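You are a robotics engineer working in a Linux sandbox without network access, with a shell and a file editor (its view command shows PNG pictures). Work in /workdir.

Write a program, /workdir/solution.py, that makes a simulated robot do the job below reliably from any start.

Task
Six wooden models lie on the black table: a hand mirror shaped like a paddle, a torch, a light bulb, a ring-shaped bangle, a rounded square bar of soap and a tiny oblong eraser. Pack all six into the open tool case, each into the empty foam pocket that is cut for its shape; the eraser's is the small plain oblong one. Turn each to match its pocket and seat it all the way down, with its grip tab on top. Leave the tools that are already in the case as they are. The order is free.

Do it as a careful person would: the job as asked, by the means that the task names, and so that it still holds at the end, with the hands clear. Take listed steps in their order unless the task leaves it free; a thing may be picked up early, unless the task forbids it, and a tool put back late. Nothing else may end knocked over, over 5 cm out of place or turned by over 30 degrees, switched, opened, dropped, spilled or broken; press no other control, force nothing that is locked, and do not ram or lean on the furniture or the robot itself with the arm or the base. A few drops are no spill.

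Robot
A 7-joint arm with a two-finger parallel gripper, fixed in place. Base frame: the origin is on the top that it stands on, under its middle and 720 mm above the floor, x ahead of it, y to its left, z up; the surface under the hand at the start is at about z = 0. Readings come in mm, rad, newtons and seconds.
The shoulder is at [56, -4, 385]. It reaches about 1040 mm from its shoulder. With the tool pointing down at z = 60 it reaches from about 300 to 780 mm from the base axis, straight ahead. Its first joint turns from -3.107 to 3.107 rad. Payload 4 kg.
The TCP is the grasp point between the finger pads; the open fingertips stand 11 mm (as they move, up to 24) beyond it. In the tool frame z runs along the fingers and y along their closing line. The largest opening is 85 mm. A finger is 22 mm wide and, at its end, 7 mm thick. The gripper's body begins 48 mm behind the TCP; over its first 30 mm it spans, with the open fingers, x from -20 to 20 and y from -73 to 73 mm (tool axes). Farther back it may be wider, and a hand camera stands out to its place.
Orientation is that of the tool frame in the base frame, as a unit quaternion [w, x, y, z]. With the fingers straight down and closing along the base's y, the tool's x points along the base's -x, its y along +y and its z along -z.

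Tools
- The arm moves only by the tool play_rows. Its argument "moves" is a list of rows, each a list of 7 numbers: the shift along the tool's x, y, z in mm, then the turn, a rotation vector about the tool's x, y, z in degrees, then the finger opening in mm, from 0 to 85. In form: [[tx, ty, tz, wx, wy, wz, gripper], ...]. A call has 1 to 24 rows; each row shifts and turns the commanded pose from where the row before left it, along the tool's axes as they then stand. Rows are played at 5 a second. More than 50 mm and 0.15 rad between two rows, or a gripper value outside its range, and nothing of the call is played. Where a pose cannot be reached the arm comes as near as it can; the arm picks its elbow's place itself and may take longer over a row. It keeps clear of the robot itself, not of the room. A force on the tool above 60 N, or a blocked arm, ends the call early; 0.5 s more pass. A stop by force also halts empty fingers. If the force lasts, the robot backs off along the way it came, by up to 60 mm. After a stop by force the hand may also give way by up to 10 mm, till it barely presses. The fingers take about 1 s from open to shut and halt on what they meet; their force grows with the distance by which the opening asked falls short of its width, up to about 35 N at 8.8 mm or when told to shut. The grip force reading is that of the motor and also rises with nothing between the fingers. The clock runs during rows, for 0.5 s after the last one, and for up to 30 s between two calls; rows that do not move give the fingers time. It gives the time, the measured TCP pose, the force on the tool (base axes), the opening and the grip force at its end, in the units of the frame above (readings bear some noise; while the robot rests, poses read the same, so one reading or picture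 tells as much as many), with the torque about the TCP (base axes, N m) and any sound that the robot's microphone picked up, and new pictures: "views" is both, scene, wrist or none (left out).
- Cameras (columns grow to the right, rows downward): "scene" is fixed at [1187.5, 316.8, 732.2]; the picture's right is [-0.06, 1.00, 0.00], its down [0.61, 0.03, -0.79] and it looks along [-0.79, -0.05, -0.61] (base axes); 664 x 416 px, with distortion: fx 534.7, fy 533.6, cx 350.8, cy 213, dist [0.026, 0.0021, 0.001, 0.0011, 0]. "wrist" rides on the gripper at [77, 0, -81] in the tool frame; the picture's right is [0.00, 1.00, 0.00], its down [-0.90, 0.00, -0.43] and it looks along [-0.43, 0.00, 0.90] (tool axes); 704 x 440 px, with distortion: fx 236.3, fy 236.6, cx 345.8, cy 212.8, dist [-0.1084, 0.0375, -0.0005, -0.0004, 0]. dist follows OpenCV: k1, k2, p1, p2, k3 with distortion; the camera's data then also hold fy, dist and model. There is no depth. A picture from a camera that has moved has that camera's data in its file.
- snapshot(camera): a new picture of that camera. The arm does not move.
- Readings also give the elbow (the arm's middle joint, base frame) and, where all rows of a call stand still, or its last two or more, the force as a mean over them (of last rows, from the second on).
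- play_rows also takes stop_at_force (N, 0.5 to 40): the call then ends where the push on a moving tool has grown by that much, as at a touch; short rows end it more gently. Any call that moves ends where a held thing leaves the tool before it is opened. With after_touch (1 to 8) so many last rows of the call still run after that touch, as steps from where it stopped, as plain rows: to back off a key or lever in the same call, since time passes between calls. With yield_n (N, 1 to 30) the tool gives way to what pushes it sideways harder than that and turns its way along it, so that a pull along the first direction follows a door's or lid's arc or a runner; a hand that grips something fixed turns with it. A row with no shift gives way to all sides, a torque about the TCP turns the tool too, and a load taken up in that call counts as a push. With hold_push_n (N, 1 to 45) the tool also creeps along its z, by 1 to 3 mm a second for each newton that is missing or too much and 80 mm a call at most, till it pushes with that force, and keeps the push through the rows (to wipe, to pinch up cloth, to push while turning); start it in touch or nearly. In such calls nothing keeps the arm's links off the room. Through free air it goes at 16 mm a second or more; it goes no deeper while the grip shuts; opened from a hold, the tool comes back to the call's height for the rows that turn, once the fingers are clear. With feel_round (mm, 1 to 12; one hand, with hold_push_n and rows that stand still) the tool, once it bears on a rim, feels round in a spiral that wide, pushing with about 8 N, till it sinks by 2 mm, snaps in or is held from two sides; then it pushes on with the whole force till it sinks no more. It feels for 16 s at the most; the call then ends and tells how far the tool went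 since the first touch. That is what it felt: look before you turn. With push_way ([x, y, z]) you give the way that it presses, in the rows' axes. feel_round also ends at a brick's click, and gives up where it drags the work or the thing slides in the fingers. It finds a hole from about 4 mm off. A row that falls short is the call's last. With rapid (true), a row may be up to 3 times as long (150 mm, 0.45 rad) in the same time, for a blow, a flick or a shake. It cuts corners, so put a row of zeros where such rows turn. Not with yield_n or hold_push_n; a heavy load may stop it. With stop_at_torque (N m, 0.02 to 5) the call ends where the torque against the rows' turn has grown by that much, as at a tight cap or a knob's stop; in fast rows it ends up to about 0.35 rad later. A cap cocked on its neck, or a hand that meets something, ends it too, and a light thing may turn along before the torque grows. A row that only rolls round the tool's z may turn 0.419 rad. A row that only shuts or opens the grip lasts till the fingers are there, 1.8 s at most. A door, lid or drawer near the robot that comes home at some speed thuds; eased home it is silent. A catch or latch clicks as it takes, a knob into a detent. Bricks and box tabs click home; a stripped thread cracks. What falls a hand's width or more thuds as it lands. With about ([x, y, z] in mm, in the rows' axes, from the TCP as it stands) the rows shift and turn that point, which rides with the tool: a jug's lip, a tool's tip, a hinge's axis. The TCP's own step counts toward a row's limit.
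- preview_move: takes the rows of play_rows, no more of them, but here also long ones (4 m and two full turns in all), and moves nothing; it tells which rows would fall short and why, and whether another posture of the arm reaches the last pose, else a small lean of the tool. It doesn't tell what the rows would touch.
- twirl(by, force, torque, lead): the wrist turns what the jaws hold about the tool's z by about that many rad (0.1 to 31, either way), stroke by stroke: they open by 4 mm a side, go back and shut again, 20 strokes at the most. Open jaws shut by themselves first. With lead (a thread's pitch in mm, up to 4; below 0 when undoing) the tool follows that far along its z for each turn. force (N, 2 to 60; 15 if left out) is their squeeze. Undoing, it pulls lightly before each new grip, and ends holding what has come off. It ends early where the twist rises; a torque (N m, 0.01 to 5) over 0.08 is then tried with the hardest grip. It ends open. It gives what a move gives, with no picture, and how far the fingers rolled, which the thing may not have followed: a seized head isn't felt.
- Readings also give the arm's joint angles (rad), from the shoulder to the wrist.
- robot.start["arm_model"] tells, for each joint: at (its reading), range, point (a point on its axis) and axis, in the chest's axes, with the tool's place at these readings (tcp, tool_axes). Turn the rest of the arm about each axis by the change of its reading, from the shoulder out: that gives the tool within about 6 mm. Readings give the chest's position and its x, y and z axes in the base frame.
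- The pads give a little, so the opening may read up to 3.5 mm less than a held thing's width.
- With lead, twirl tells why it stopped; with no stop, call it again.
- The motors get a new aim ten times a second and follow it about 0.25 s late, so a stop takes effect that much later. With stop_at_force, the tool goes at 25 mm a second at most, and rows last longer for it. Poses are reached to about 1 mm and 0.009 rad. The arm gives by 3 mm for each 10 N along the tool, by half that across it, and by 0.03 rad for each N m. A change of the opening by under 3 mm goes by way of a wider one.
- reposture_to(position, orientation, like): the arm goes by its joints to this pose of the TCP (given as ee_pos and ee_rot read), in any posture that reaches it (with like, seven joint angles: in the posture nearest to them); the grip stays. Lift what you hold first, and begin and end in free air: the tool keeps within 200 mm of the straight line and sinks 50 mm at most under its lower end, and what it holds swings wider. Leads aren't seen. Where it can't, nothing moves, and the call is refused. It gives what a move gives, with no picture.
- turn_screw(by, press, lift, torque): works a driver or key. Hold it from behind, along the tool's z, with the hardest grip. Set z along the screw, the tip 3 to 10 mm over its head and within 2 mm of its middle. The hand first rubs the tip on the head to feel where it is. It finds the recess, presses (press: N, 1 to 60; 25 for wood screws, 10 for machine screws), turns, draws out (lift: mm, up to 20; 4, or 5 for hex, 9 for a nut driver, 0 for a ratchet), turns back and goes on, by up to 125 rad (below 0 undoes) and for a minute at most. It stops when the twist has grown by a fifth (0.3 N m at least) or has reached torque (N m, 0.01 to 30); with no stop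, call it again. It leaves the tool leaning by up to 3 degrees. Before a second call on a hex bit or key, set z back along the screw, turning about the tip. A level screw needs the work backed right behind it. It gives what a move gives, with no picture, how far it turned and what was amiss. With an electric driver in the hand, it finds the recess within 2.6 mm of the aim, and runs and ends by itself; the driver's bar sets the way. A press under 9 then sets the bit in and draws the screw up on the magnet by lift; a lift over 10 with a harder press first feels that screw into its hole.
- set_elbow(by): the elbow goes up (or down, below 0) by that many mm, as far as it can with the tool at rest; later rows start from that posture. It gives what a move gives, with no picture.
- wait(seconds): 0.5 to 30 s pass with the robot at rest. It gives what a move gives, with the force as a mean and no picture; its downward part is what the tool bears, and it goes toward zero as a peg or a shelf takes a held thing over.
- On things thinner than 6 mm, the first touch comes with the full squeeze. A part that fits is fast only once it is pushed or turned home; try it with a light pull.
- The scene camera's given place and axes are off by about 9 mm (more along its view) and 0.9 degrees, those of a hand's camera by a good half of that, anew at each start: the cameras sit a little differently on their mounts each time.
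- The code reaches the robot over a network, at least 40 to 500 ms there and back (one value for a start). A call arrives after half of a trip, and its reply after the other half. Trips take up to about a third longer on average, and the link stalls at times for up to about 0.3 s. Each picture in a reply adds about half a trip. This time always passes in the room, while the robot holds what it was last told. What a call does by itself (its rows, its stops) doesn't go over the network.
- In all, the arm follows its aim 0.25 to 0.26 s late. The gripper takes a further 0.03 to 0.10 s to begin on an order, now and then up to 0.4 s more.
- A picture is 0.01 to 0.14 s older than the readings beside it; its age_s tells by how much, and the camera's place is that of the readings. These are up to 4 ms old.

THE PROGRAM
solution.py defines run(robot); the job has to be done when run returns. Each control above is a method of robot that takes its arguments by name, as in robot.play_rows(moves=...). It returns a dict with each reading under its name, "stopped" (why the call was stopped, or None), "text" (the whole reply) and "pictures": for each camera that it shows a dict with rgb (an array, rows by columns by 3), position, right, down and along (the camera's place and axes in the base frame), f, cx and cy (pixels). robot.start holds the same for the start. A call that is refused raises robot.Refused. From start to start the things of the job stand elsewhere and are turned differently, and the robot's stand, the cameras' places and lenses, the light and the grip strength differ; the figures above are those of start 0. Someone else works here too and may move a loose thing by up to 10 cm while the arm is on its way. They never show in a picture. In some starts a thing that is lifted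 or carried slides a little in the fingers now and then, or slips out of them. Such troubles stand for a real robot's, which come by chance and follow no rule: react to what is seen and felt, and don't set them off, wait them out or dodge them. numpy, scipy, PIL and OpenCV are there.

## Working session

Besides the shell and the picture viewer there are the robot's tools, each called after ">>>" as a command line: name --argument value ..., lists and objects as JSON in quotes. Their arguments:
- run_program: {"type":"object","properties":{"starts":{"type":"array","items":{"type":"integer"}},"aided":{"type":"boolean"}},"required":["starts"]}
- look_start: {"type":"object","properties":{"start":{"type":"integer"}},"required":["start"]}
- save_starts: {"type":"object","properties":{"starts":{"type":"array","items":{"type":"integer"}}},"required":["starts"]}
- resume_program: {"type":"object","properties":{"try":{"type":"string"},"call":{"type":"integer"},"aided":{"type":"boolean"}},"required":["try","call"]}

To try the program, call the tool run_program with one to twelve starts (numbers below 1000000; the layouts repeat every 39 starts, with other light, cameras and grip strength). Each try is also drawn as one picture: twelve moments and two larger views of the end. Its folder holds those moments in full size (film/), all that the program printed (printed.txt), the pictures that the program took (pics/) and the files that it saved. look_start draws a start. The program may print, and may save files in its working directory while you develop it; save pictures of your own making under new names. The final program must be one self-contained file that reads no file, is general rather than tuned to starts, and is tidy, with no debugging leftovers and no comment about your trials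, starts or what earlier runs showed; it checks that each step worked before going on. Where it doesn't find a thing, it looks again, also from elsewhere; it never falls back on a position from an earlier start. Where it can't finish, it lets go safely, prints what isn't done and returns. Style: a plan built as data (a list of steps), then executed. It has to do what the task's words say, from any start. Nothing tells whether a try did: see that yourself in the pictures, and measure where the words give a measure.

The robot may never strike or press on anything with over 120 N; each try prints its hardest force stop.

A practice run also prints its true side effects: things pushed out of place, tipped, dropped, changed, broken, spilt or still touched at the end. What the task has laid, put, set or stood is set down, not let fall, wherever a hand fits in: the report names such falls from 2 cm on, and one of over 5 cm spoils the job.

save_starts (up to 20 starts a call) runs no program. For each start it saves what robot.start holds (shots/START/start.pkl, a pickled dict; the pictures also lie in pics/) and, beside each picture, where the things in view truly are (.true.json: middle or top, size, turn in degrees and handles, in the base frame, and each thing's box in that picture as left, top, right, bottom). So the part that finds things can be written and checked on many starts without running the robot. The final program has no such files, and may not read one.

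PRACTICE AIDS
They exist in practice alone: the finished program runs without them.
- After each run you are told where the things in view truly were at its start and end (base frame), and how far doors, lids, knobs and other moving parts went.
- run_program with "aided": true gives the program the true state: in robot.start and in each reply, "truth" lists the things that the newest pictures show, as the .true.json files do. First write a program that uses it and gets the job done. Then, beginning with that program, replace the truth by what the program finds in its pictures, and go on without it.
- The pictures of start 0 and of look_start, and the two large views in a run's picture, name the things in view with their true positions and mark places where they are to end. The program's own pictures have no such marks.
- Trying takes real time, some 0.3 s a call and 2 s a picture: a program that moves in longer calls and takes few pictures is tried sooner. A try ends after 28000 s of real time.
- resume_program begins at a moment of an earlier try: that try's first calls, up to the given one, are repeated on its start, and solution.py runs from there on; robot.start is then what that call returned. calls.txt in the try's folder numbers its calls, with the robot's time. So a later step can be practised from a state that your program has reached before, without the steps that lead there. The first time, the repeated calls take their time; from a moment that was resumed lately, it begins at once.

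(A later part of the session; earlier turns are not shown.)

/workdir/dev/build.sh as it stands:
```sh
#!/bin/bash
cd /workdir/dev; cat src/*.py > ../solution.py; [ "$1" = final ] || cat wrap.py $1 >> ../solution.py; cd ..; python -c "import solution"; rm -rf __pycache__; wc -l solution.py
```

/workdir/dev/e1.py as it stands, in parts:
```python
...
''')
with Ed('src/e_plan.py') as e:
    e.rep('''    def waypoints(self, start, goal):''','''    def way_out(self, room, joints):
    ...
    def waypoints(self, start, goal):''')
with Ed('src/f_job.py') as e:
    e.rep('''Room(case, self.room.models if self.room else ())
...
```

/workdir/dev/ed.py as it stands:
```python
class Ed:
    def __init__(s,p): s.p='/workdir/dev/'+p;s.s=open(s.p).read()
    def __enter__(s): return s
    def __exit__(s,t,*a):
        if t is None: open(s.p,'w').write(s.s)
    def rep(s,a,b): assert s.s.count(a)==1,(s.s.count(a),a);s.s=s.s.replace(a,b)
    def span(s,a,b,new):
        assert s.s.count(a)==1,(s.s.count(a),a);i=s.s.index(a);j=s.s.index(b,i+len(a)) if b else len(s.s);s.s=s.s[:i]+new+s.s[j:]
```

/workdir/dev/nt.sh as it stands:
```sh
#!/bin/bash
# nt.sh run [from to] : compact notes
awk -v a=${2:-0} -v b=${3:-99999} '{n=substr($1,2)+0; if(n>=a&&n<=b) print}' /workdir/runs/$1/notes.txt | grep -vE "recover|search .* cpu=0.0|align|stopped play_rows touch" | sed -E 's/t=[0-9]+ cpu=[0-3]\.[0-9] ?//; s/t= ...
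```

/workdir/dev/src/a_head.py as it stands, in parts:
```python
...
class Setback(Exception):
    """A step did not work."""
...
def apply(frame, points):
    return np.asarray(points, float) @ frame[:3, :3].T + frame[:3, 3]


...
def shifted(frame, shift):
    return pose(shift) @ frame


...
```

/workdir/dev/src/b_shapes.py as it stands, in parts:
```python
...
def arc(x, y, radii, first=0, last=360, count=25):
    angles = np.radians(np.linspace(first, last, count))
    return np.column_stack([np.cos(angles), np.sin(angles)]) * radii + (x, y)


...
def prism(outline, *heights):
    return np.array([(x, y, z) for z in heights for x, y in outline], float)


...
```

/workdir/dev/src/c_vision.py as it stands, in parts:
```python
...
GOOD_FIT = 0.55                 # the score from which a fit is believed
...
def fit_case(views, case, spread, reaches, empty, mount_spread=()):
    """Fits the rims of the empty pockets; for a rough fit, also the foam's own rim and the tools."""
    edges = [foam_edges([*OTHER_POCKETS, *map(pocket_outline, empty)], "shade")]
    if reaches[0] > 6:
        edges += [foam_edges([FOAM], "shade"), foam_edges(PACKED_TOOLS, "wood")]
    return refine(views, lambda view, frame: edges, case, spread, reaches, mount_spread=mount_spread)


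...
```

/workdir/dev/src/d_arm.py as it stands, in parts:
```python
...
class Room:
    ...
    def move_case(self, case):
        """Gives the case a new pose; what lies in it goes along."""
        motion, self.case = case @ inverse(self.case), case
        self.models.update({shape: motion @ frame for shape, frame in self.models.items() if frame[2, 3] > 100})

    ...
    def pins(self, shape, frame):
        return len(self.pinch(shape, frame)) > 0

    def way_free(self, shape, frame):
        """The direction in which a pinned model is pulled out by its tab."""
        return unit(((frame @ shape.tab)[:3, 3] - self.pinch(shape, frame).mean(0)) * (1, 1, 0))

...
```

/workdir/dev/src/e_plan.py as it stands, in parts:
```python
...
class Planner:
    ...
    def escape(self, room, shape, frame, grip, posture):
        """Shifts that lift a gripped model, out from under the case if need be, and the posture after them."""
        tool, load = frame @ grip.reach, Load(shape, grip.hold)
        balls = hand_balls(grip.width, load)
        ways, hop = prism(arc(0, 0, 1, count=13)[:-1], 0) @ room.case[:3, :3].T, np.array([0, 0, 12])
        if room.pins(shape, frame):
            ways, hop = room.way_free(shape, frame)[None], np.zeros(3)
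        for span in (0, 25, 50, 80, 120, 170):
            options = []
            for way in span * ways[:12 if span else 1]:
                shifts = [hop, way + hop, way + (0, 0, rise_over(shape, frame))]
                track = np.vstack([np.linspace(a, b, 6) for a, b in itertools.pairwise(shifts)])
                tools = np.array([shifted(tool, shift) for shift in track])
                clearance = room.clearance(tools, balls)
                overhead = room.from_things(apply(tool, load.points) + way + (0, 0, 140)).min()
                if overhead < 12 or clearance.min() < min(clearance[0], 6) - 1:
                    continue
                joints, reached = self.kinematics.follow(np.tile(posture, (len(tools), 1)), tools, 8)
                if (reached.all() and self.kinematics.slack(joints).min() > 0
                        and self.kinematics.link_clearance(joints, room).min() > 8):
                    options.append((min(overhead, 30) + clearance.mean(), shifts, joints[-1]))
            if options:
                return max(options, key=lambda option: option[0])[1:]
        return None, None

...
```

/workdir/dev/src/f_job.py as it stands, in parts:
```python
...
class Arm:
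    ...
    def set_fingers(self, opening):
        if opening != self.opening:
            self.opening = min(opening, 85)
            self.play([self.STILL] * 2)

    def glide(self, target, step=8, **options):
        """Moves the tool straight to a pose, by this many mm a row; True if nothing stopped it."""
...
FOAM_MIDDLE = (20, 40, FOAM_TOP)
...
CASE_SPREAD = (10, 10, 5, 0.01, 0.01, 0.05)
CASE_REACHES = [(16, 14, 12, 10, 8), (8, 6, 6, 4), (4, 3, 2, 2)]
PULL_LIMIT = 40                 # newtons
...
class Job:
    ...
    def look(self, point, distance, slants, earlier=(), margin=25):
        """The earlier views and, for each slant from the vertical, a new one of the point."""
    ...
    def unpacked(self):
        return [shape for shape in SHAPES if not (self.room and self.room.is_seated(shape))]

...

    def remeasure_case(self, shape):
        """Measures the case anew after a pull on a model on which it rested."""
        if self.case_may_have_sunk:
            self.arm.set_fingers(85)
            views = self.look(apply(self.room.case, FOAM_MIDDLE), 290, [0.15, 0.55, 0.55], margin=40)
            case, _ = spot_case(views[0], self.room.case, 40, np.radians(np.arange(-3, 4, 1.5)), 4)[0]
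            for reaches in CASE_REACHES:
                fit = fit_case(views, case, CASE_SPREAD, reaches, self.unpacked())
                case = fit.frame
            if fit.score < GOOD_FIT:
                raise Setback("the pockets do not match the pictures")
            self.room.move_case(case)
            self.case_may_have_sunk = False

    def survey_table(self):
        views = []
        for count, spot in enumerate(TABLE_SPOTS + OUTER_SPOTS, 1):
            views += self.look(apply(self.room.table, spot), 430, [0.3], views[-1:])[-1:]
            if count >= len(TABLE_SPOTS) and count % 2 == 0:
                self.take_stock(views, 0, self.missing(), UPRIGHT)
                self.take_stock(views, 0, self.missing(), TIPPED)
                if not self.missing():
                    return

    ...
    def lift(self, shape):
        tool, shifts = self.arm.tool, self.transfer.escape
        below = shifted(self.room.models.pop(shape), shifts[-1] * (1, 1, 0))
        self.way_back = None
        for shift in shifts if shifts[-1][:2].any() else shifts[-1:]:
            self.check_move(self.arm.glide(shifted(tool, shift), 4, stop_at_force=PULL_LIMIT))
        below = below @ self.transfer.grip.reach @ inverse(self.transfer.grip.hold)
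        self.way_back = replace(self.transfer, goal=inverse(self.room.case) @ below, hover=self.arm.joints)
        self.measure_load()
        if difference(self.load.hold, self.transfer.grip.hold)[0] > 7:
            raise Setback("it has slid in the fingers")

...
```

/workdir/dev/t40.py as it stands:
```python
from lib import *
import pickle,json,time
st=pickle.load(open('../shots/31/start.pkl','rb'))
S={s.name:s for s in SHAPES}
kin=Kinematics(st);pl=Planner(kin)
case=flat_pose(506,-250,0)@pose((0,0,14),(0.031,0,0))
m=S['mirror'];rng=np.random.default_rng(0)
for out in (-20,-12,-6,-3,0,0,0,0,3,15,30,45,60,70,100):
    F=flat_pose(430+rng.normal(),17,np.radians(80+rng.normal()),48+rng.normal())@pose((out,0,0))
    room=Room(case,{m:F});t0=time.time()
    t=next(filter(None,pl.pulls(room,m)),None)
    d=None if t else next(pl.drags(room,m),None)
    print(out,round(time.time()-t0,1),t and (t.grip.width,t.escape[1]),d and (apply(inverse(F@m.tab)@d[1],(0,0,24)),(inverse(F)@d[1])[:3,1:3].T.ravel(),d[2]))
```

View /tmp/m1.png

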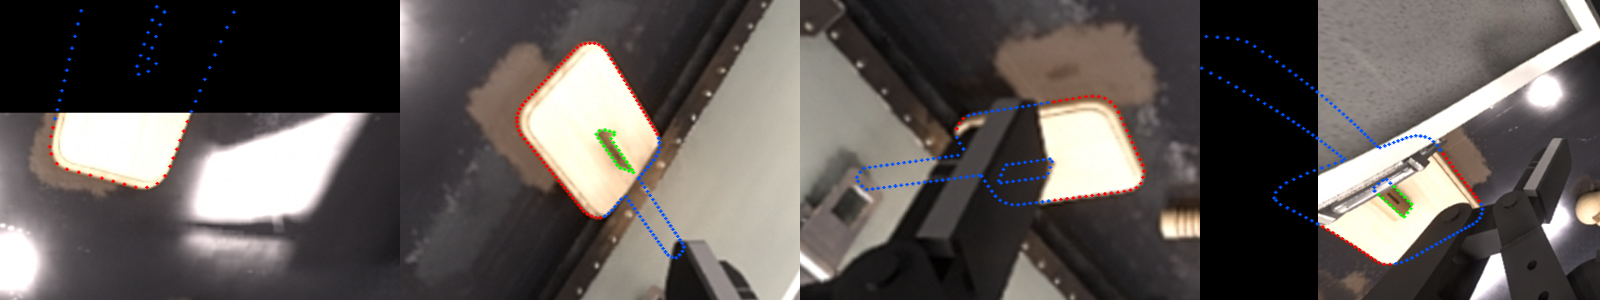

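```bash
cd /workdir/dev; cat > /tmp/e5.py <<'E'
import sys; sys.path.insert(0,'/workdir/dev')
from ed import Ed
with Ed('src/e_plan.py') as e:
    e.rep('''        ways, hop = prism(arc(0, 0, 1, count=13)[:-1], 0) @ room.case[:3, :3].T, np.array([0, 0, 12])
        if room.pins(shape, frame):
            ways, hop = room.way_free(shape, frame)[None], np.zeros(3)
''','''        ways, hop, spare = prism(arc(0, 0, 1, count=13)[:-1], 0) @ room.case[:3, :3].T, np.array([0, 0, 12]), 12
        if room.pins(shape, frame):     # it cannot rise, and the arm yields as it pulls
            ways, hop, spare = room.way_free(shape, frame)[None], np.zeros(3), 35
''')
    e.rep("if overhead < 12 or","if overhead < spare or")
with Ed('src/f_job.py') as e:
    e.span('''    def remeasure_case(self, shape):''','''    def survey_table''','''    def remeasure_case(self, shape):
        """Measures the case anew after a pull on a model on which it rested."""
        if not self.case_may_have_sunk:
            return
        self.case_may_have_sunk, views = False, []
        self.arm.set_fingers(85)
        for slants in ([0.15, 0.55, 0.55], [0.4, 0.25]):
            views = self.look(apply(self.room.case, FOAM_MIDDLE), 290, slants, views, margin=40)
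            case = self.room.case
            for reaches in CASE_REACHES:
                fit = fit_case(views, case, CASE_SPREAD, reaches, self.unpacked())
                case = fit.frame
            if fit.score > GOOD_FIT:
                self.room.move_case(case)
                return
        raise Setback("the pockets do not match the pictures")

''')
    e.rep('''        below = shifted(self.room.models.pop(shape), shifts[-1] * (1, 1, 0))
''','''        step = 2 if self.room.pins(shape, self.room.models[shape]) else 8
        below = shifted(self.room.models.pop(shape), shifts[-1] * (1, 1, 0))
''')
    e.rep("self.arm.glide(shifted(tool, shift), 4, stop_at_force=PULL_LIMIT)","self.arm.glide(shifted(tool, shift), step, stop_at_force=PULL_LIMIT)")
E
python /tmp/e5.py; sed -i 's/t=next(filter(None,pl.pulls(room,m)),None)/t=pl.pull(room,m)/; s/d=None if t else.*/d=None/' t40.py; export OMP_NUM_THREADS=1 OPENBLAS_NUM_THREADS=1; python t40.py; ./build.sh final; python lint.py; ./build.sh; diff <(cat old/src7/*.py) <(cat src/*.py) | grep -c '^[<>]'
```

```text
-20 0.5 None None
-12 0.0 None None
-6 0.0 None None
-3 0.0 None None
0 0.0 None None
0 0.0 None None
0 0.0 None None
0 0.0 None None
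3 0.0 None None
15 0.0 None None
30 0.8 None None
45 0.7 (44, array([ 28.89, 167.53,   0.  ])) None
60 0.7 (44, array([ 21.11, 118.13,   0.  ])) None
70 0.7 (44, array([ 23.43, 117.69,   0.  ])) None
100 0.8 (44, array([12.82, 78.97,  0.  ])) None
1972 solution.py
unused local remeasure_case shape
unused local carry shape
unused attr shade
max line 118 over 120: []
['print(f"{task.name}: {setback}")', 'print(f"Not packed: {\', \'.join(left)}." if left else "All six models are in their pockets.")']
2044 solution.py
125
```

>>> run_program --starts '[226,382,499,265,68,59]' --aided true

```text
start 226: the program ran to its end; ended at 1038 s after 428 calls; force stops 0; side effects: none; picture: runs/034_start226/film.png
truly, at the start (base frame, mm): wooden hand mirror middle [430.0, 17.0, 68.0], turned 80.0 degrees; mirror pocket top [501.0, -351.0, 200.0], turned 0.0 degrees; wooden bangle middle [156.0, 353.0, 16.0], turned -146.0 degrees; bangle pocket top [492.0, -257.0, 203.0], turned 60.0 degrees; wooden eraser middle [268.0, 503.0, 16.0], turned 137.0 degrees; eraser pocket top [410.0, -302.0, 202.0], turned -90.0 degrees; wooden soap bar middle [411.0, 480.0, 20.0], turned -151.0 degrees; soap pocket top [587.0, -255.0, 200.0], turned -90.0 degrees; wooden light bulb middle [280.0, 288.0, 38.0], turned 168.0 degrees; bulb pocket top [578.0, -175.0, 181.0], turned -128.0 degrees; wooden torch middle [628.0, 194.0, 29.0], turned 75.0 degrees; torch pocket top [648.0, -99.0, 192.0], turned -180.0 degrees; near case latch middle [339.0, 21.0, 181.0], turned to 176.0 degrees (shut 0.0, open 176.0)
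truly, at the end (base frame, mm): wooden hand mirror middle [500.0, -349.0, 216.0], turned 0.0 degrees; mirror pocket top [501.0, -349.0, 198.0], turned 0.0 degrees; wooden bangle middle [492.0, -254.0, 216.0], turned 61.0 degrees; bangle pocket top [493.0, -254.0, 200.0], turned 60.0 degrees; wooden eraser middle [410.0, -299.0, 215.0], turned 90.0 degrees; eraser pocket top [411.0, -299.0, 199.0], turned -90.0 degrees; wooden soap bar middle [586.0, -253.0, 216.0], turned 90.0 degrees; soap pocket top [587.0, -253.0, 197.0], turned -90.0 degrees; wooden light bulb middle [578.0, -175.0, 214.0], turned -129.0 degrees; bulb pocket top [578.0, -173.0, 176.0], turned -128.0 degrees; wooden torch middle [649.0, -98.0, 215.0], turned -180.0 degrees; torch pocket top [649.0, -96.0, 186.0], turned -180.0 degrees; large wooden spanner middle [393.0, -172.0, 217.0], turned 1.0 degrees; wooden screwdriver middle [380.0, -101.0, 211.0], turned 179.0 degrees; wooden perfume bottle middle [314.0, -305.0, 212.0], turned 0.0 degrees; perfume bottle cap middle [315.0, -342.0, 200.0], turned 0.0 degrees
truly, parts that move: near case latch turns from 0 (shut) to 176 (open) degrees: 176 at the start, 176 to 176 on the way, 176 at the end; far case latch turns from 0 (shut) to 176 (open) degrees: 176 at the start, 176 to 176 on the way, 176 at the end; red sunglasses right temple turns from 88 (shut) to 0 (open) degrees: 0 at the start, 0 to 0 on the way, 0 at the end; far stay arm turns from -4 (shut) to 175 (open) degrees: -0 at the start, -0 to -0 on the way, -0 at the end; near stay arm turns from -4 (shut) to 175 (open) degrees: -0 at the start, -0 to -0 on the way, -0 at the end
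pack the mirror: it had to be drawn into the open first
pack the mirror: it had to be drawn into the open first
pack the mirror: it had to be drawn into the open first
All six models are in their pockets.

start 382: the program ran to its end; ended at 786 s after 349 calls; force stops 0; side effects: none; picture: runs/034_start382/film.png
truly, at the start (base frame, mm): wooden hand mirror middle [430.0, 17.0, 68.0], turned 80.0 degrees; mirror pocket top [500.0, -352.0, 200.0], turned 0.0 degrees; wooden bangle middle [157.0, 353.0, 16.0], turned -146.0 degrees; bangle pocket top [492.0, -257.0, 203.0], turned 60.0 degrees; wooden eraser middle [268.0, 503.0, 16.0], turned 137.0 degrees; eraser pocket top [410.0, -302.0, 202.0], turned -90.0 degrees; wooden soap bar middle [411.0, 480.0, 20.0], turned -151.0 degrees; soap pocket top [586.0, -256.0, 200.0], turned -90.0 degrees; wooden light bulb middle [280.0, 288.0, 38.0], turned 168.0 degrees; bulb pocket top [578.0, -175.0, 181.0], turned -128.0 degrees; wooden torch middle [628.0, 194.0, 29.0], turned 75.0 degrees; torch pocket top [648.0, -99.0, 192.0], turned -180.0 degrees; near case latch middle [339.0, 21.0, 181.0], turned to 176.0 degrees (shut 0.0, open 176.0); wooden screwdriver middle [380.0, -102.0, 217.0], turned 179.0 degrees; large wooden spanner middle [393.0, -174.0, 222.0], turned 1.0 degrees
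truly, at the end (base frame, mm): wooden hand mirror middle [500.0, -349.0, 216.0], turned 0.0 degrees; mirror pocket top [501.0, -349.0, 198.0], turned 0.0 degrees; wooden bangle middle [492.0, -255.0, 216.0], turned 60.0 degrees; bangle pocket top [493.0, -255.0, 200.0], turned 60.0 degrees; wooden eraser middle [411.0, -299.0, 215.0], turned 90.0 degrees; eraser pocket top [411.0, -299.0, 199.0], turned -90.0 degrees; wooden soap bar middle [587.0, -253.0, 216.0], turned 90.0 degrees; soap pocket top [587.0, -253.0, 197.0], turned -90.0 degrees; wooden light bulb middle [578.0, -175.0, 214.0], turned -129.0 degrees; bulb pocket top [578.0, -173.0, 176.0], turned -128.0 degrees; wooden torch middle [649.0, -98.0, 215.0], turned -180.0 degrees; torch pocket top [649.0, -97.0, 186.0], turned 180.0 degrees; large wooden spanner middle [393.0, -172.0, 217.0], turned 1.0 degrees; wooden screwdriver middle [381.0, -100.0, 211.0], turned 178.0 degrees; wooden perfume bottle middle [314.0, -304.0, 212.0], turned 0.0 degrees; perfume bottle cap middle [315.0, -341.0, 200.0], turned 0.0 degrees
truly, parts that move: near case latch turns from 0 (shut) to 176 (open) degrees: 176 at the start, 176 to 176 on the way, 176 at the end; far case latch turns from 0 (shut) to 176 (open) degrees: 176 at the start, 176 to 176 on the way, 176 at the end; near stay arm turns from -4 (shut) to 175 (open) degrees: -0 at the start, -0 to -0 on the way, -0 at the end
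pack the mirror: it had to be drawn into the open first
All six models are in their pockets.

start 499: the program ran to its end; ended at 885 s after 378 calls; force stops 0; side effects: none; picture: runs/034_start499/film.png
truly, at the start (base frame, mm): wooden hand mirror middle [430.0, 17.0, 68.0], turned 80.0 degrees; mirror pocket top [500.0, -352.0, 200.0], turned 0.0 degrees; wooden bangle middle [157.0, 353.0, 16.0], turned -146.0 degrees; bangle pocket top [492.0, -257.0, 203.0], turned 60.0 degrees; wooden eraser middle [268.0, 503.0, 16.0], turned 137.0 degrees; eraser pocket top [410.0, -302.0, 202.0], turned -90.0 degrees; wooden soap bar middle [411.0, 480.0, 20.0], turned -151.0 degrees; soap pocket top [586.0, -256.0, 200.0], turned -90.0 degrees; wooden light bulb middle [280.0, 288.0, 38.0], turned 168.0 degrees; bulb pocket top [578.0, -175.0, 181.0], turned -128.0 degrees; wooden torch middle [628.0, 194.0, 29.0], turned 75.0 degrees; torch pocket top [648.0, -99.0, 192.0], turned -180.0 degrees; near case latch middle [339.0, 21.0, 181.0], turned to 176.0 degrees (shut 0.0, open 176.0); wooden screwdriver middle [380.0, -102.0, 217.0], turned 179.0 degrees; far case latch middle [699.0, 21.0, 192.0], turned to 176.0 degrees (shut 0.0, open 176.0)
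truly, at the end (base frame, mm): wooden hand mirror middle [500.0, -348.0, 216.0], turned 0.0 degrees; mirror pocket top [500.0, -349.0, 198.0], turned 0.0 degrees; wooden bangle middle [492.0, -255.0, 216.0], turned 60.0 degrees; bangle pocket top [493.0, -255.0, 200.0], turned 60.0 degrees; wooden eraser middle [410.0, -299.0, 215.0], turned 90.0 degrees; eraser pocket top [410.0, -299.0, 199.0], turned -90.0 degrees; wooden soap bar middle [586.0, -253.0, 216.0], turned 90.0 degrees; soap pocket top [587.0, -253.0, 197.0], turned -90.0 degrees; wooden light bulb middle [578.0, -175.0, 215.0], turned -129.0 degrees; bulb pocket top [578.0, -173.0, 176.0], turned -128.0 degrees; wooden torch middle [649.0, -98.0, 215.0], turned 180.0 degrees; torch pocket top [648.0, -97.0, 186.0], turned -180.0 degrees; large wooden spanner middle [393.0, -173.0, 217.0], turned 1.0 degrees; wooden screwdriver middle [380.0, -101.0, 211.0], turned 179.0 degrees; wooden perfume bottle middle [314.0, -305.0, 212.0], turned 0.0 degrees; perfume bottle cap middle [315.0, -342.0, 200.0], turned 0.0 degrees
truly, parts that move: near case latch turns from 0 (shut) to 176 (open) degrees: 176 at the start, 176 to 176 on the way, 176 at the end; far case latch turns from 0 (shut) to 176 (open) degrees: 176 at the start, 176 to 176 on the way, 176 at the end
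pack the mirror: it had to be drawn into the open first
pack the mirror: it had to be drawn into the open first
All six models are in their pockets.

start 265: the program ran to its end; ended at 783 s after 334 calls; force stops 0; side effects: none; picture: runs/034_start265/film.png
truly, at the start (base frame, mm): wooden hand mirror middle [430.0, 17.0, 68.0], turned 80.0 degrees; mirror pocket top [500.0, -352.0, 200.0], turned 0.0 degrees; wooden bangle middle [157.0, 353.0, 16.0], turned -146.0 degrees; bangle pocket top [492.0, -257.0, 203.0], turned 60.0 degrees; wooden eraser middle [268.0, 503.0, 16.0], turned 137.0 degrees; eraser pocket top [410.0, -302.0, 202.0], turned -90.0 degrees; wooden soap bar middle [411.0, 480.0, 20.0], turned -151.0 degrees; soap pocket top [586.0, -256.0, 200.0], turned -90.0 degrees; wooden light bulb middle [280.0, 288.0, 38.0], turned 168.0 degrees; wooden torch middle [628.0, 194.0, 29.0], turned 75.0 degrees; torch pocket top [648.0, -99.0, 192.0], turned -180.0 degrees; large wooden spanner middle [393.0, -174.0, 222.0], turned 1.0 degrees; wooden screwdriver middle [380.0, -102.0, 217.0], turned 179.0 degrees; wooden perfume bottle middle [314.0, -307.0, 215.0], turned 27.0 degrees; perfume bottle cap middle [315.0, -344.0, 203.0], turned 28.0 degrees; near stay arm middle [192.0, -350.0, 265.0], turned to -0.0 degrees (shut -4.0, open 175.0)
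truly, at the end (base frame, mm): wooden hand mirror middle [500.0, -349.0, 216.0], turned 0.0 degrees; mirror pocket top [501.0, -349.0, 198.0], turned 0.0 degrees; wooden bangle middle [492.0, -254.0, 216.0], turned 60.0 degrees; bangle pocket top [493.0, -255.0, 200.0], turned 60.0 degrees; wooden eraser middle [411.0, -299.0, 215.0], turned 90.0 degrees; eraser pocket top [411.0, -299.0, 199.0], turned -90.0 degrees; wooden soap bar middle [587.0, -253.0, 216.0], turned 90.0 degrees; soap pocket top [587.0, -253.0, 197.0], turned -90.0 degrees; wooden light bulb middle [579.0, -175.0, 215.0], turned -129.0 degrees; bulb pocket top [578.0, -173.0, 176.0], turned -128.0 degrees; wooden torch middle [649.0, -97.0, 215.0], turned 180.0 degrees; torch pocket top [649.0, -97.0, 186.0], turned 180.0 degrees; wooden screwdriver middle [381.0, -100.0, 211.0], turned 179.0 degrees; large wooden spanner middle [393.0, -172.0, 217.0], turned 1.0 degrees; near case latch middle [340.0, 24.0, 173.0], turned to 176.0 degrees (shut 0.0, open 176.0); far case latch middle [700.0, 24.0, 184.0], turned to 176.0 degrees (shut 0.0, open 176.0)
truly, parts that move: near stay arm turns from -4 (shut) to 175 (open) degrees: -0 at the start, -0 to -0 on the way, -0 at the end; far case latch turns from 0 (shut) to 176 (open) degrees: 176 at the start, 176 to 176 on the way, 176 at the end; near case latch turns from 0 (shut) to 176 (open) degrees: 176 at the start, 176 to 176 on the way, 176 at the end; red sunglasses left temple turns from 88 (shut) to 0 (open) degrees: -0 at the start, -0 to -0 on the way, -0 at the end; red sunglasses right temple turns from 88 (shut) to 0 (open) degrees: 0 at the start, 0 to 0 on the way, 0 at the end; near stay link turns from 0 (shut) to 178 (open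) degrees: -0 at the start, -0 to -0 on the way, -0 at the end
pack the mirror: it had to be drawn into the open first
pack the mirror: it has been moved
All six models are in their pockets.

start 68: the program ran to its end; ended at 1054 s after 423 calls; force stops 0; side effects: none; picture: runs/034_start68/film.png
truly, at the start (base frame, mm): wooden hand mirror middle [759.0, -196.0, 18.0], turned 32.0 degrees; mirror pocket top [356.0, -355.0, 198.0], turned -45.0 degrees; wooden bangle middle [270.0, 133.0, 16.0], turned -38.0 degrees; bangle pocket top [416.0, -282.0, 200.0], turned 15.0 degrees; wooden eraser middle [590.0, 106.0, 16.0], turned -16.0 degrees; eraser pocket top [327.0, -256.0, 199.0], turned -135.0 degrees; wooden soap bar middle [858.0, 334.0, 20.0], turned 174.0 degrees; soap pocket top [484.0, -347.0, 197.0], turned -135.0 degrees; wooden light bulb middle [610.0, 308.0, 38.0], turned -33.0 degrees; bulb pocket top [535.0, -285.0, 176.0], turned -173.0 degrees; wooden torch middle [1029.0, 38.0, 29.0], turned 109.0 degrees; torch pocket top [638.0, -280.0, 186.0], turned 135.0 degrees; wooden screwdriver middle [449.0, -93.0, 211.0], turned 135.0 degrees; large wooden spanner middle [406.0, -153.0, 217.0], turned -44.0 degrees; near case latch middle [504.0, 23.0, 173.0], turned to 176.0 degrees (shut 0.0, open 176.0); wooden perfume bottle middle [254.0, -192.0, 212.0], turned -45.0 degrees
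truly, at the end (base frame, mm): wooden hand mirror middle [356.0, -355.0, 216.0], turned -44.0 degrees; mirror pocket top [356.0, -355.0, 198.0], turned -45.0 degrees; wooden bangle middle [417.0, -281.0, 216.0], turned 15.0 degrees; bangle pocket top [416.0, -282.0, 200.0], turned 15.0 degrees; wooden eraser middle [326.0, -256.0, 215.0], turned -135.0 degrees; eraser pocket top [327.0, -256.0, 199.0], turned -135.0 degrees; wooden soap bar middle [483.0, -346.0, 216.0], turned 45.0 degrees; soap pocket top [484.0, -347.0, 197.0], turned -135.0 degrees; wooden light bulb middle [535.0, -286.0, 215.0], turned -173.0 degrees; bulb pocket top [535.0, -285.0, 176.0], turned -173.0 degrees; wooden torch middle [637.0, -282.0, 215.0], turned 136.0 degrees; torch pocket top [638.0, -280.0, 186.0], turned 135.0 degrees; wooden screwdriver middle [449.0, -93.0, 211.0], turned 135.0 degrees; near case latch middle [504.0, 23.0, 173.0], turned to 176.0 degrees (shut 0.0, open 176.0); large wooden spanner middle [406.0, -153.0, 217.0], turned -44.0 degrees; wooden perfume bottle middle [254.0, -192.0, 212.0], turned -45.0 degrees
truly, parts that move: near case latch turns from 0 (shut) to 176 (open) degrees: 176 at the start, 176 to 176 on the way, 176 at the end; far case latch turns from 0 (shut) to 176 (open) degrees: 176 at the start, 176 to 176 on the way, 176 at the end; red sunglasses left temple turns from 88 (shut) to 0 (open) degrees: -0 at the start, -0 to -0 on the way, -0 at the end; red sunglasses right temple turns from 88 (shut) to 0 (open) degrees: 0 at the start, 0 to 0 on the way, 0 at the end; far stay arm turns from -4 (shut) to 175 (open) degrees: -0 at the start, -0 to -0 on the way, -0 at the end; near stay arm turns from -4 (shut) to 175 (open) degrees: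 -0 at the start, -0 to -0 on the way, -0 at the end
pack the torch: the arm was stopped (the held thing left the tool; the commanded pose is now the measured one)
pack the torch: it slipped out of the fingers
pack the mirror: it slipped out of the fingers
pack the soap: it slipped out of the fingers
All six models are in their pockets.

start 59: the program ran to its end; ended at 561 s after 238 calls; force stops 0; side effects: none; picture: runs/034_start59/film.png
truly, at the start (base frame, mm): wooden hand mirror middle [554.0, 341.0, 18.0], turned 160.0 degrees; mirror pocket top [503.0, -99.0, 198.0], turned 0.0 degrees; wooden bangle middle [-3.0, 530.0, 16.0], turned -81.0 degrees; bangle pocket top [494.0, -5.0, 200.0], turned 60.0 degrees; wooden eraser middle [238.0, 697.0, 16.0], turned 24.0 degrees; eraser pocket top [412.0, -49.0, 199.0], turned -90.0 degrees; wooden soap bar middle [376.0, 738.0, 20.0], turned 88.0 degrees; soap pocket top [588.0, -3.0, 197.0], turned -90.0 degrees; wooden light bulb middle [316.0, 438.0, 38.0], turned 53.0 degrees; bulb pocket top [580.0, 77.0, 176.0], turned -128.0 degrees; wooden torch middle [524.0, 730.0, 29.0], turned -8.0 degrees; torch pocket top [650.0, 154.0, 186.0], turned -180.0 degrees; wooden screwdriver middle [384.0, 152.0, 211.0], turned 180.0 degrees; large wooden spanner middle [396.0, 79.0, 217.0], turned 1.0 degrees; far case latch middle [701.0, 274.0, 184.0], turned to 176.0 degrees (shut 0.0, open 176.0); near case latch middle [340.0, 273.0, 173.0], turned to 176.0 degrees (shut 0.0, open 176.0)
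truly, at the end (base frame, mm): wooden hand mirror middle [502.0, -100.0, 216.0], turned 0.0 degrees; mirror pocket top [503.0, -99.0, 198.0], turned 0.0 degrees; wooden bangle middle [494.0, -5.0, 216.0], turned 60.0 degrees; bangle pocket top [494.0, -5.0, 200.0], turned 60.0 degrees; wooden eraser middle [412.0, -49.0, 215.0], turned 90.0 degrees; eraser pocket top [412.0, -49.0, 199.0], turned -90.0 degrees; wooden soap bar middle [587.0, -3.0, 216.0], turned -90.0 degrees; soap pocket top [588.0, -3.0, 197.0], turned -90.0 degrees; wooden light bulb middle [579.0, 76.0, 215.0], turned -128.0 degrees; bulb pocket top [580.0, 77.0, 176.0], turned -128.0 degrees; wooden torch middle [650.0, 154.0, 215.0], turned -180.0 degrees; torch pocket top [650.0, 154.0, 186.0], turned -180.0 degrees; wooden screwdriver middle [384.0, 152.0, 211.0], turned 180.0 degrees; large wooden spanner middle [396.0, 79.0, 217.0], turned 1.0 degrees; near case latch middle [340.0, 273.0, 173.0], turned to 176.0 degrees (shut 0.0, open 176.0); far case latch middle [701.0, 274.0, 184.0], turned to 176.0 degrees (shut 0.0, open 176.0)
truly, parts that move: far case latch turns from 0 (shut) to 176 (open) degrees: 176 at the start, 176 to 176 on the way, 176 at the end; near case latch turns from 0 (shut) to 176 (open) degrees: 176 at the start, 176 to 176 on the way, 176 at the end
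All six models are in their pockets.
```

```bash
cd /workdir/dev; ./nt.sh 034_start265 | grep -B4 -A6 "SETBACK approach"; echo; ./nt.sh 034_start68 | grep -E -B7 -A16 "SETBACK.*arm was stopped"; grep -h -E "BUG|REFUSED|QERR|SOUND" ../runs/034*/notes.txt | cut -c1-120 | head
```

```text
[177] confirm mirror ('[0.5 0.2 -11.8] yaw 0.2 tilt 0.2/1 true [546 185 28] z [8 47]' 'seat' [0.3 -0.2 -2 0 -0.1 0.2] 0.94)
[188] remeasure_case mirror ([5 -0 9.5 -0 -1.6 -0.2] 0.91)
[194] inspect mirror [-0.5 -0.2 0] yaw -0.1 tilt 0/0 true [546 185 18] z [0 36]
[194] grip mirror w=7 lean=5 goal=[-6 -97 189] tilt=0 
[201] SETBACK approach it has been moved
[201] remeasure_case mirror ([5 -0 9.5 -0 -1.6 -0.2] 0.01)
[208] inspect mirror [0.1 0.3 -0.7] yaw -0.2 tilt 0.1/0 true [633 230 18] z [0 36]
[208] grip mirror w=7 lean=5 goal=[-6 -97 189] tilt=0 
[211] approach mirror [0.1 0.7 -0.9] yaw -0.3 tilt 0.2/0 true [633 230 18] z [0 36]
[213] grasp mirror (6.9 38.2 [0.1 1 -0.6])
[215] ml  ([1.1 0.4 0.2 -0.1 -0 0.2] '[-0.1 0.6 -1.8] yaw -0.3 tilt 0.2/0 true [634 230 63] z [45 81]' 6.9 '0.97/0.7')

[275] QERR [0.16, 0.14, -0.1, -0.03, 0.1, 0.25, 0.17]
```

```bash
cd /workdir/dev; ./nt.sh 034_start68 | grep -E -m1 -B9 -A36 "held thing left"
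```

```text
[55] ml  ([0.6 0.1 8.6 -0 -0 -0.1] '[-1 -0.2 1.1] yaw 0.2 tilt 1.7/1 true [535 -283 266] z [227 306]' 6.8 '0.92/0.7')
[58] lower  ([-0.6 1.3 1 -0 -0.2 -0] [0.7 0 0])
[68] confirm bulb ('[0.4 0.2 -0.4] yaw 0.4 tilt 2.5/2 true [535 -286 215] z [175 254]' 'seat' [-2 0.5 -0.1 -2.6 1.1 0.1] 0.83)
[68] remeasure_case torch ([5.1 0 9.6 -0 -1.8 0.2] 0.83)
[74] inspect torch [0.2 -0.4 -0.4] yaw -0 tilt 0.5/0 true [1029 38 29] z [0 58]
[74] grip torch w=50 lean=61 goal=[-352 496 1] tilt=1 
[79] approach torch [0.3 -0.5 -0.5] yaw -0.1 tilt 0.5/0 true [1029 38 29] z [0 58]
[81] grasp torch (50 23 [-0.5 0.4 0.2])
[83] ml  ([-1.7 -0.2 0.5 -0 0 0.1] '[0.1 -0.2 -0.4] yaw 0.2 tilt 0.6/0 true [1030 38 75] z [46 104]' 50 '0.94/0.6')
[84] stopped reposture_to the held thing left the tool; the commanded pose is now the measured one F [-0.2 0.9 1.4] gap 3.3
[85] remeasure_case torch ([5.1 0 9.6 -0 -1.8 0.2] 0.94)
[91] search torch 
[102] inspect torch cpu=4.2 [-0.2 -0.7 0.9] yaw -0.4 tilt 117.1/117 true [979 170 18] z [-27 64]
[102] grip torch w=33 lean=-23 goal=[-365 508 34] tilt=116 
[105] approach torch [-0.2 -0.7 0.9] yaw -0.4 tilt 117.1/117 true [979 170 18] z [-27 64]
[107] grasp torch (30.2 24 [0.3 0.5 0])
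[109] ml  ([-0.5 -0.4 0.3 0.1 -0.1 -0] '[-1.4 -0.6 1.5] yaw -0.2 tilt 117/117 true [980 170 63] z [18 109]' 30.2 '0.89/0.5')
[116] ml  ([-0.6 -0.6 0.3 0 -0.1 0.1] '[1 0 1.7] yaw 0.6 tilt 116.8/117 true [504 315 62] z [17 108]' 30.2 '0.90/0.5')
[118] ml  ([-0.5 -0.5 0.3 0 -0.1 0] '[0.9 -0 1.2] yaw 0.7 tilt 116.9/117 true [505 316 24] z [-22 69]' 30.2 '0.92/0.5')
[121] lower  ([-0.4 0.1 -0.4 -0.3 0.1 0.1] [-0.9 1 0.2])
[123] confirm torch ('[0.9 0.4 -4.7] yaw 0.6 tilt 116.8/117 true [505 316 24] z [-22 69]' 'seat' [-0.4 0.1 -0.4 -0.3 0.1 0.1] 0.92)
[123] remeasure_case torch ([5.1 0 9.6 -0 -1.8 0.2] 0.92)
[136] inspect torch cpu=4 [0.8 0.6 0.9] yaw 0.4 tilt 117.1/117 true [505 316 18] z [-27 64]
[136] grip torch w=33 lean=-4 goal=[-333 493 19] tilt=78 
[143] approach torch [0.8 0.7 0.9] yaw 0.3 tilt 117.1/117 true [505 316 18] z [-27 64]
[145] grasp torch (34.2 24.1 [-0.5 0.1 0.3])
[147] ml  ([0.5 0.6 -1 -0.1 -0 0.6] '[-0.4 0 1.3] yaw -1.2 tilt 116.9/117 true [508 317 63] z [17 108]' 34.2 '0.82/0.4')
[150] stopped play_rows stopped in row 1: the held thing left the tool; the commanded pose is now the measured one F [0 0.2 0.1] gap 0.2
[150] SETBACK ml it slipped out of the fingers
[150] remeasure_case torch ([5.1 0 9.6 -0 -1.8 0.2] 0.66)
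[157] search torch 
[168] inspect torch [0.5 -1.3 1.1] yaw 0.2 tilt 94.9/100 true [509 347 20] z [-18 58]
[168] grip torch w=50 lean=55 goal=[142 156 173] tilt=0 
[175] approach torch [0.6 -1.2 1.2] yaw 0.2 tilt 92.7/100 true [509 347 20] z [-18 58]
[177] grasp torch (49.9 23.3 [-0.3 -0.4 0.1])
[179] ml  ([0.8 -0.1 0 0.2 0 0.1] '[1 -0.7 1.6] yaw 0 tilt 92.4/100 true [509 347 64] z [26 102]' 49.9 '0.52/0.6')
[183] ml  ([1.3 -0.1 0.3 0.1 0 -0] '[-0.4 -0.6 -0.3] yaw -0.5 tilt 1.7/8 true [639 -278 297] z [263 332]' 49.9 '0.94/0.5')
[185] ml  ([1.3 -0.1 0.2 0.1 0 -0] '[-0.3 -0.7 -0.6] yaw -0.5 tilt 1.6/8 true [638 -280 260] z [226 295]' 49.9 '0.91/0.5')
[188] lower  ([-1 0.5 -1.4 0.1 0.2 0.3] [0.4 0.3 1.3])
[199] confirm torch ('[0.6 0.6 0.2] yaw -0.2 tilt 3.4/4 true [637 -282 215] z [182 249]' 'seat' [-1.1 2.4 -0.7 2.4 0.5 0.6] 0.82)
[199] remeasure_case mirror ([5.1 -0.6 9.6 -0 -1.8 0.2] 0.82)
[207] inspect mirror [0.5 -0.1 -0.1] yaw 0.4 tilt 0/0 true [759 -196 18] z [0 36]
[207] grip mirror w=44 lean=35 esc=[85 85 45] goal=[-6 -97 189] tilt=0 
[214] approach mirror [0.5 -0.3 -0.1] yaw 0.4 tilt 0/0 true [759 -196 18] z [0 36]
[216] grasp mirror (44 24.1 [-0.4 0.3 -1])
[219] stopped play_rows stopped in row 6: the held thing left the tool; the commanded pose is now the measured one F [-0.5 0.3 -1.1] gap 0
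```

```bash
cd /workdir/dev; cp -r src old/src8; ./build.sh final; diff <(cat old/src7/*.py) ../solution.py | grep '^>' | cut -c3-
```

```text
1972 solution.py
# How a model may lie: on its base, between the case and its trestle, on any face, on other things.
UPRIGHT, PINNED, TIPPED, ASKEW = range(4)
    """The nearest views, the middle and the radius of each patch at this level that all views show as wood."""
    ground = (apply(room.case, grid(FOAM.min(0) + 8, FOAM.max(0) - 8, 3, FOAM_TOP + 7)) if level > 100
              else apply(room.table, grid(*TABLE, 3, level + 7)))
    for place, radius in (cv2.minEnclosingCircle(points) for points in patches if len(points) > 30):
        middle = np.array([*place, room.level_under((*place, level)) or level])
        around = middle + prism(arc(0, 0, 0.7 * radius, count=9), 7)
        if near := [view for view in views if view.shows(around, room).mean() > 0.5]:
            yield sorted(near, key=lambda view: length(view.eye[:3, 3] - middle))[:3], middle, radius
    stances = shape.rests[:1] if lie < TIPPED else shape.rests
    return [fit for fit in fits if fit.score > GOOD_FIT and (lie != PINNED or room.pins(shape, fit.frame))]
    patches = cache(lambda height: list(wood_patches(views, room, height)))
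    ranking, found = [], {}
            fits = [(fit, judge_tab(shape, near, fit.frame, room))
                    for near, middle, radius in patches(TRESTLE_TOP if lie == PINNED else level)
                    if radius > 0.4 * shape.radius
TRESTLE_TOP = 49
    def pinch(self, shape, frame):
        """The points of a model that are caught between the case and its trestle."""
        points = apply(frame, shape.cloud)
        on_trestle = abs(points[:, 2].min() - TRESTLE_TOP) < 12
        return points[on_trestle & (box_distance(apply(inverse(self.table), points), *CASE_BODY) < 0)]

    def pins(self, shape, frame):
        return len(self.pinch(shape, frame)) > 0

    def way_free(self, shape, frame):
        """The direction in which a pinned model is pulled out by its tab."""
        return unit(((frame @ shape.tab)[:3, 3] - self.pinch(shape, frame).mean(0)) * (1, 1, 0))

        ways, hop, spare = prism(arc(0, 0, 1, count=13)[:-1], 0) @ room.case[:3, :3].T, np.array([0, 0, 12]), 12
        if room.pins(shape, frame):     # it cannot rise, and the arm yields as it pulls
            ways, hop, spare = room.way_free(shape, frame)[None], np.zeros(3), 35
                shifts = [hop, way + hop, way + (0, 0, rise_over(shape, frame))]
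                if overhead < spare or clearance.min() < min(clearance[0], 6) - 1:
    def possible_picks(self, room, frame, grips, failed=()):
    def pull(self, room, shape):
        """A transfer to the table for a pinned model, with one finger behind it."""
        frame, room = room.models[shape], room.without(shape)
        way = room.way_free(shape, frame)
        grips = [grip for grip in grips_on(shape) if grip.firm and abs((frame @ grip.hold)[:3, 1] @ way) > 0.8]
        picks = self.possible_picks(room, frame, grips)
        return self.staging(room, shape, frame, picks, shape.on_table(frame[:3, :3]), {})


CASE_SPREAD = (10, 10, 5, 0.01, 0.01, 0.05)
CASE_REACHES = [(16, 14, 12, 10, 8), (8, 6, 6, 4), (4, 3, 2, 2)]
PULL_LIMIT = 40                 # newtons
        self.case_may_have_sunk = False
        for reaches in CASE_REACHES:
            fit = fit_case(views, self.room.case, CASE_SPREAD, reaches, self.unpacked(),
    def remeasure_case(self, shape):
        """Measures the case anew after a pull on a model on which it rested."""
        if not self.case_may_have_sunk:
            return
        self.case_may_have_sunk, views = False, []
        self.arm.set_fingers(85)
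        for slants in ([0.15, 0.55, 0.55], [0.4, 0.25]):
            views = self.look(apply(self.room.case, FOAM_MIDDLE), 290, slants, views, margin=40)
            case = self.room.case
            for reaches in CASE_REACHES:
                fit = fit_case(views, case, CASE_SPREAD, reaches, self.unpacked())
                case = fit.frame
            if fit.score > GOOD_FIT:
                self.room.move_case(case)
                return
        raise Setback("the pockets do not match the pictures")

        if self.room.pins(shape, self.room.models[shape]):
            self.case_may_have_sunk = True
            options, shift_it = [self.planner.pull(self.room, shape)], self.tug
        else:
            options, shift_it = self.planner.transfers(self.room, shape, self.failed[shape]), self.draw_out
        self.transfer = next(filter(None, options), None)
            shift_it(shape)
    def tug(self, shape):
        """Works a pinned model part of the way out, by short strokes that all begin in the same place."""
        frame = self.room.models[shape]
        picks = self.planner.possible_picks(self.room.without(shape), frame, grips_on(shape))
        if not picks:
            raise DeadEnd("it cannot be reached")
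        _, ready, grip = picks[0]
        tool, stroke = frame @ grip.reach, 35 * self.room.way_free(shape, frame)
        self.arm.set_fingers(grip.opening)
        self.travel([ready])
        for _ in range(6):
            self.check_move(self.arm.glide(tool, 5, stop_at_force=12))
            self.arm.set_fingers(0)
            pulled = self.arm.gap > grip.width - 4 and self.arm.glide(shifted(tool, stroke), stop_at_force=PULL_LIMIT)
            self.arm.set_fingers(grip.opening)
            if not pulled:
                break
        self.check_move(self.arm.glide(self.arm.aim @ STANDOFF, stop_at_force=15))

        step = 2 if self.room.pins(shape, self.room.models[shape]) else 8
            self.check_move(self.arm.glide(shifted(tool, shift), step, stop_at_force=PULL_LIMIT))
MOVE_MODEL = [Job.remeasure_case, Job.search, Job.inspect, Job.choose_grip, Job.approach, Job.grasp, Job.lift,
              Job.carry, Job.set_down, Job.release, Job.confirm]
```

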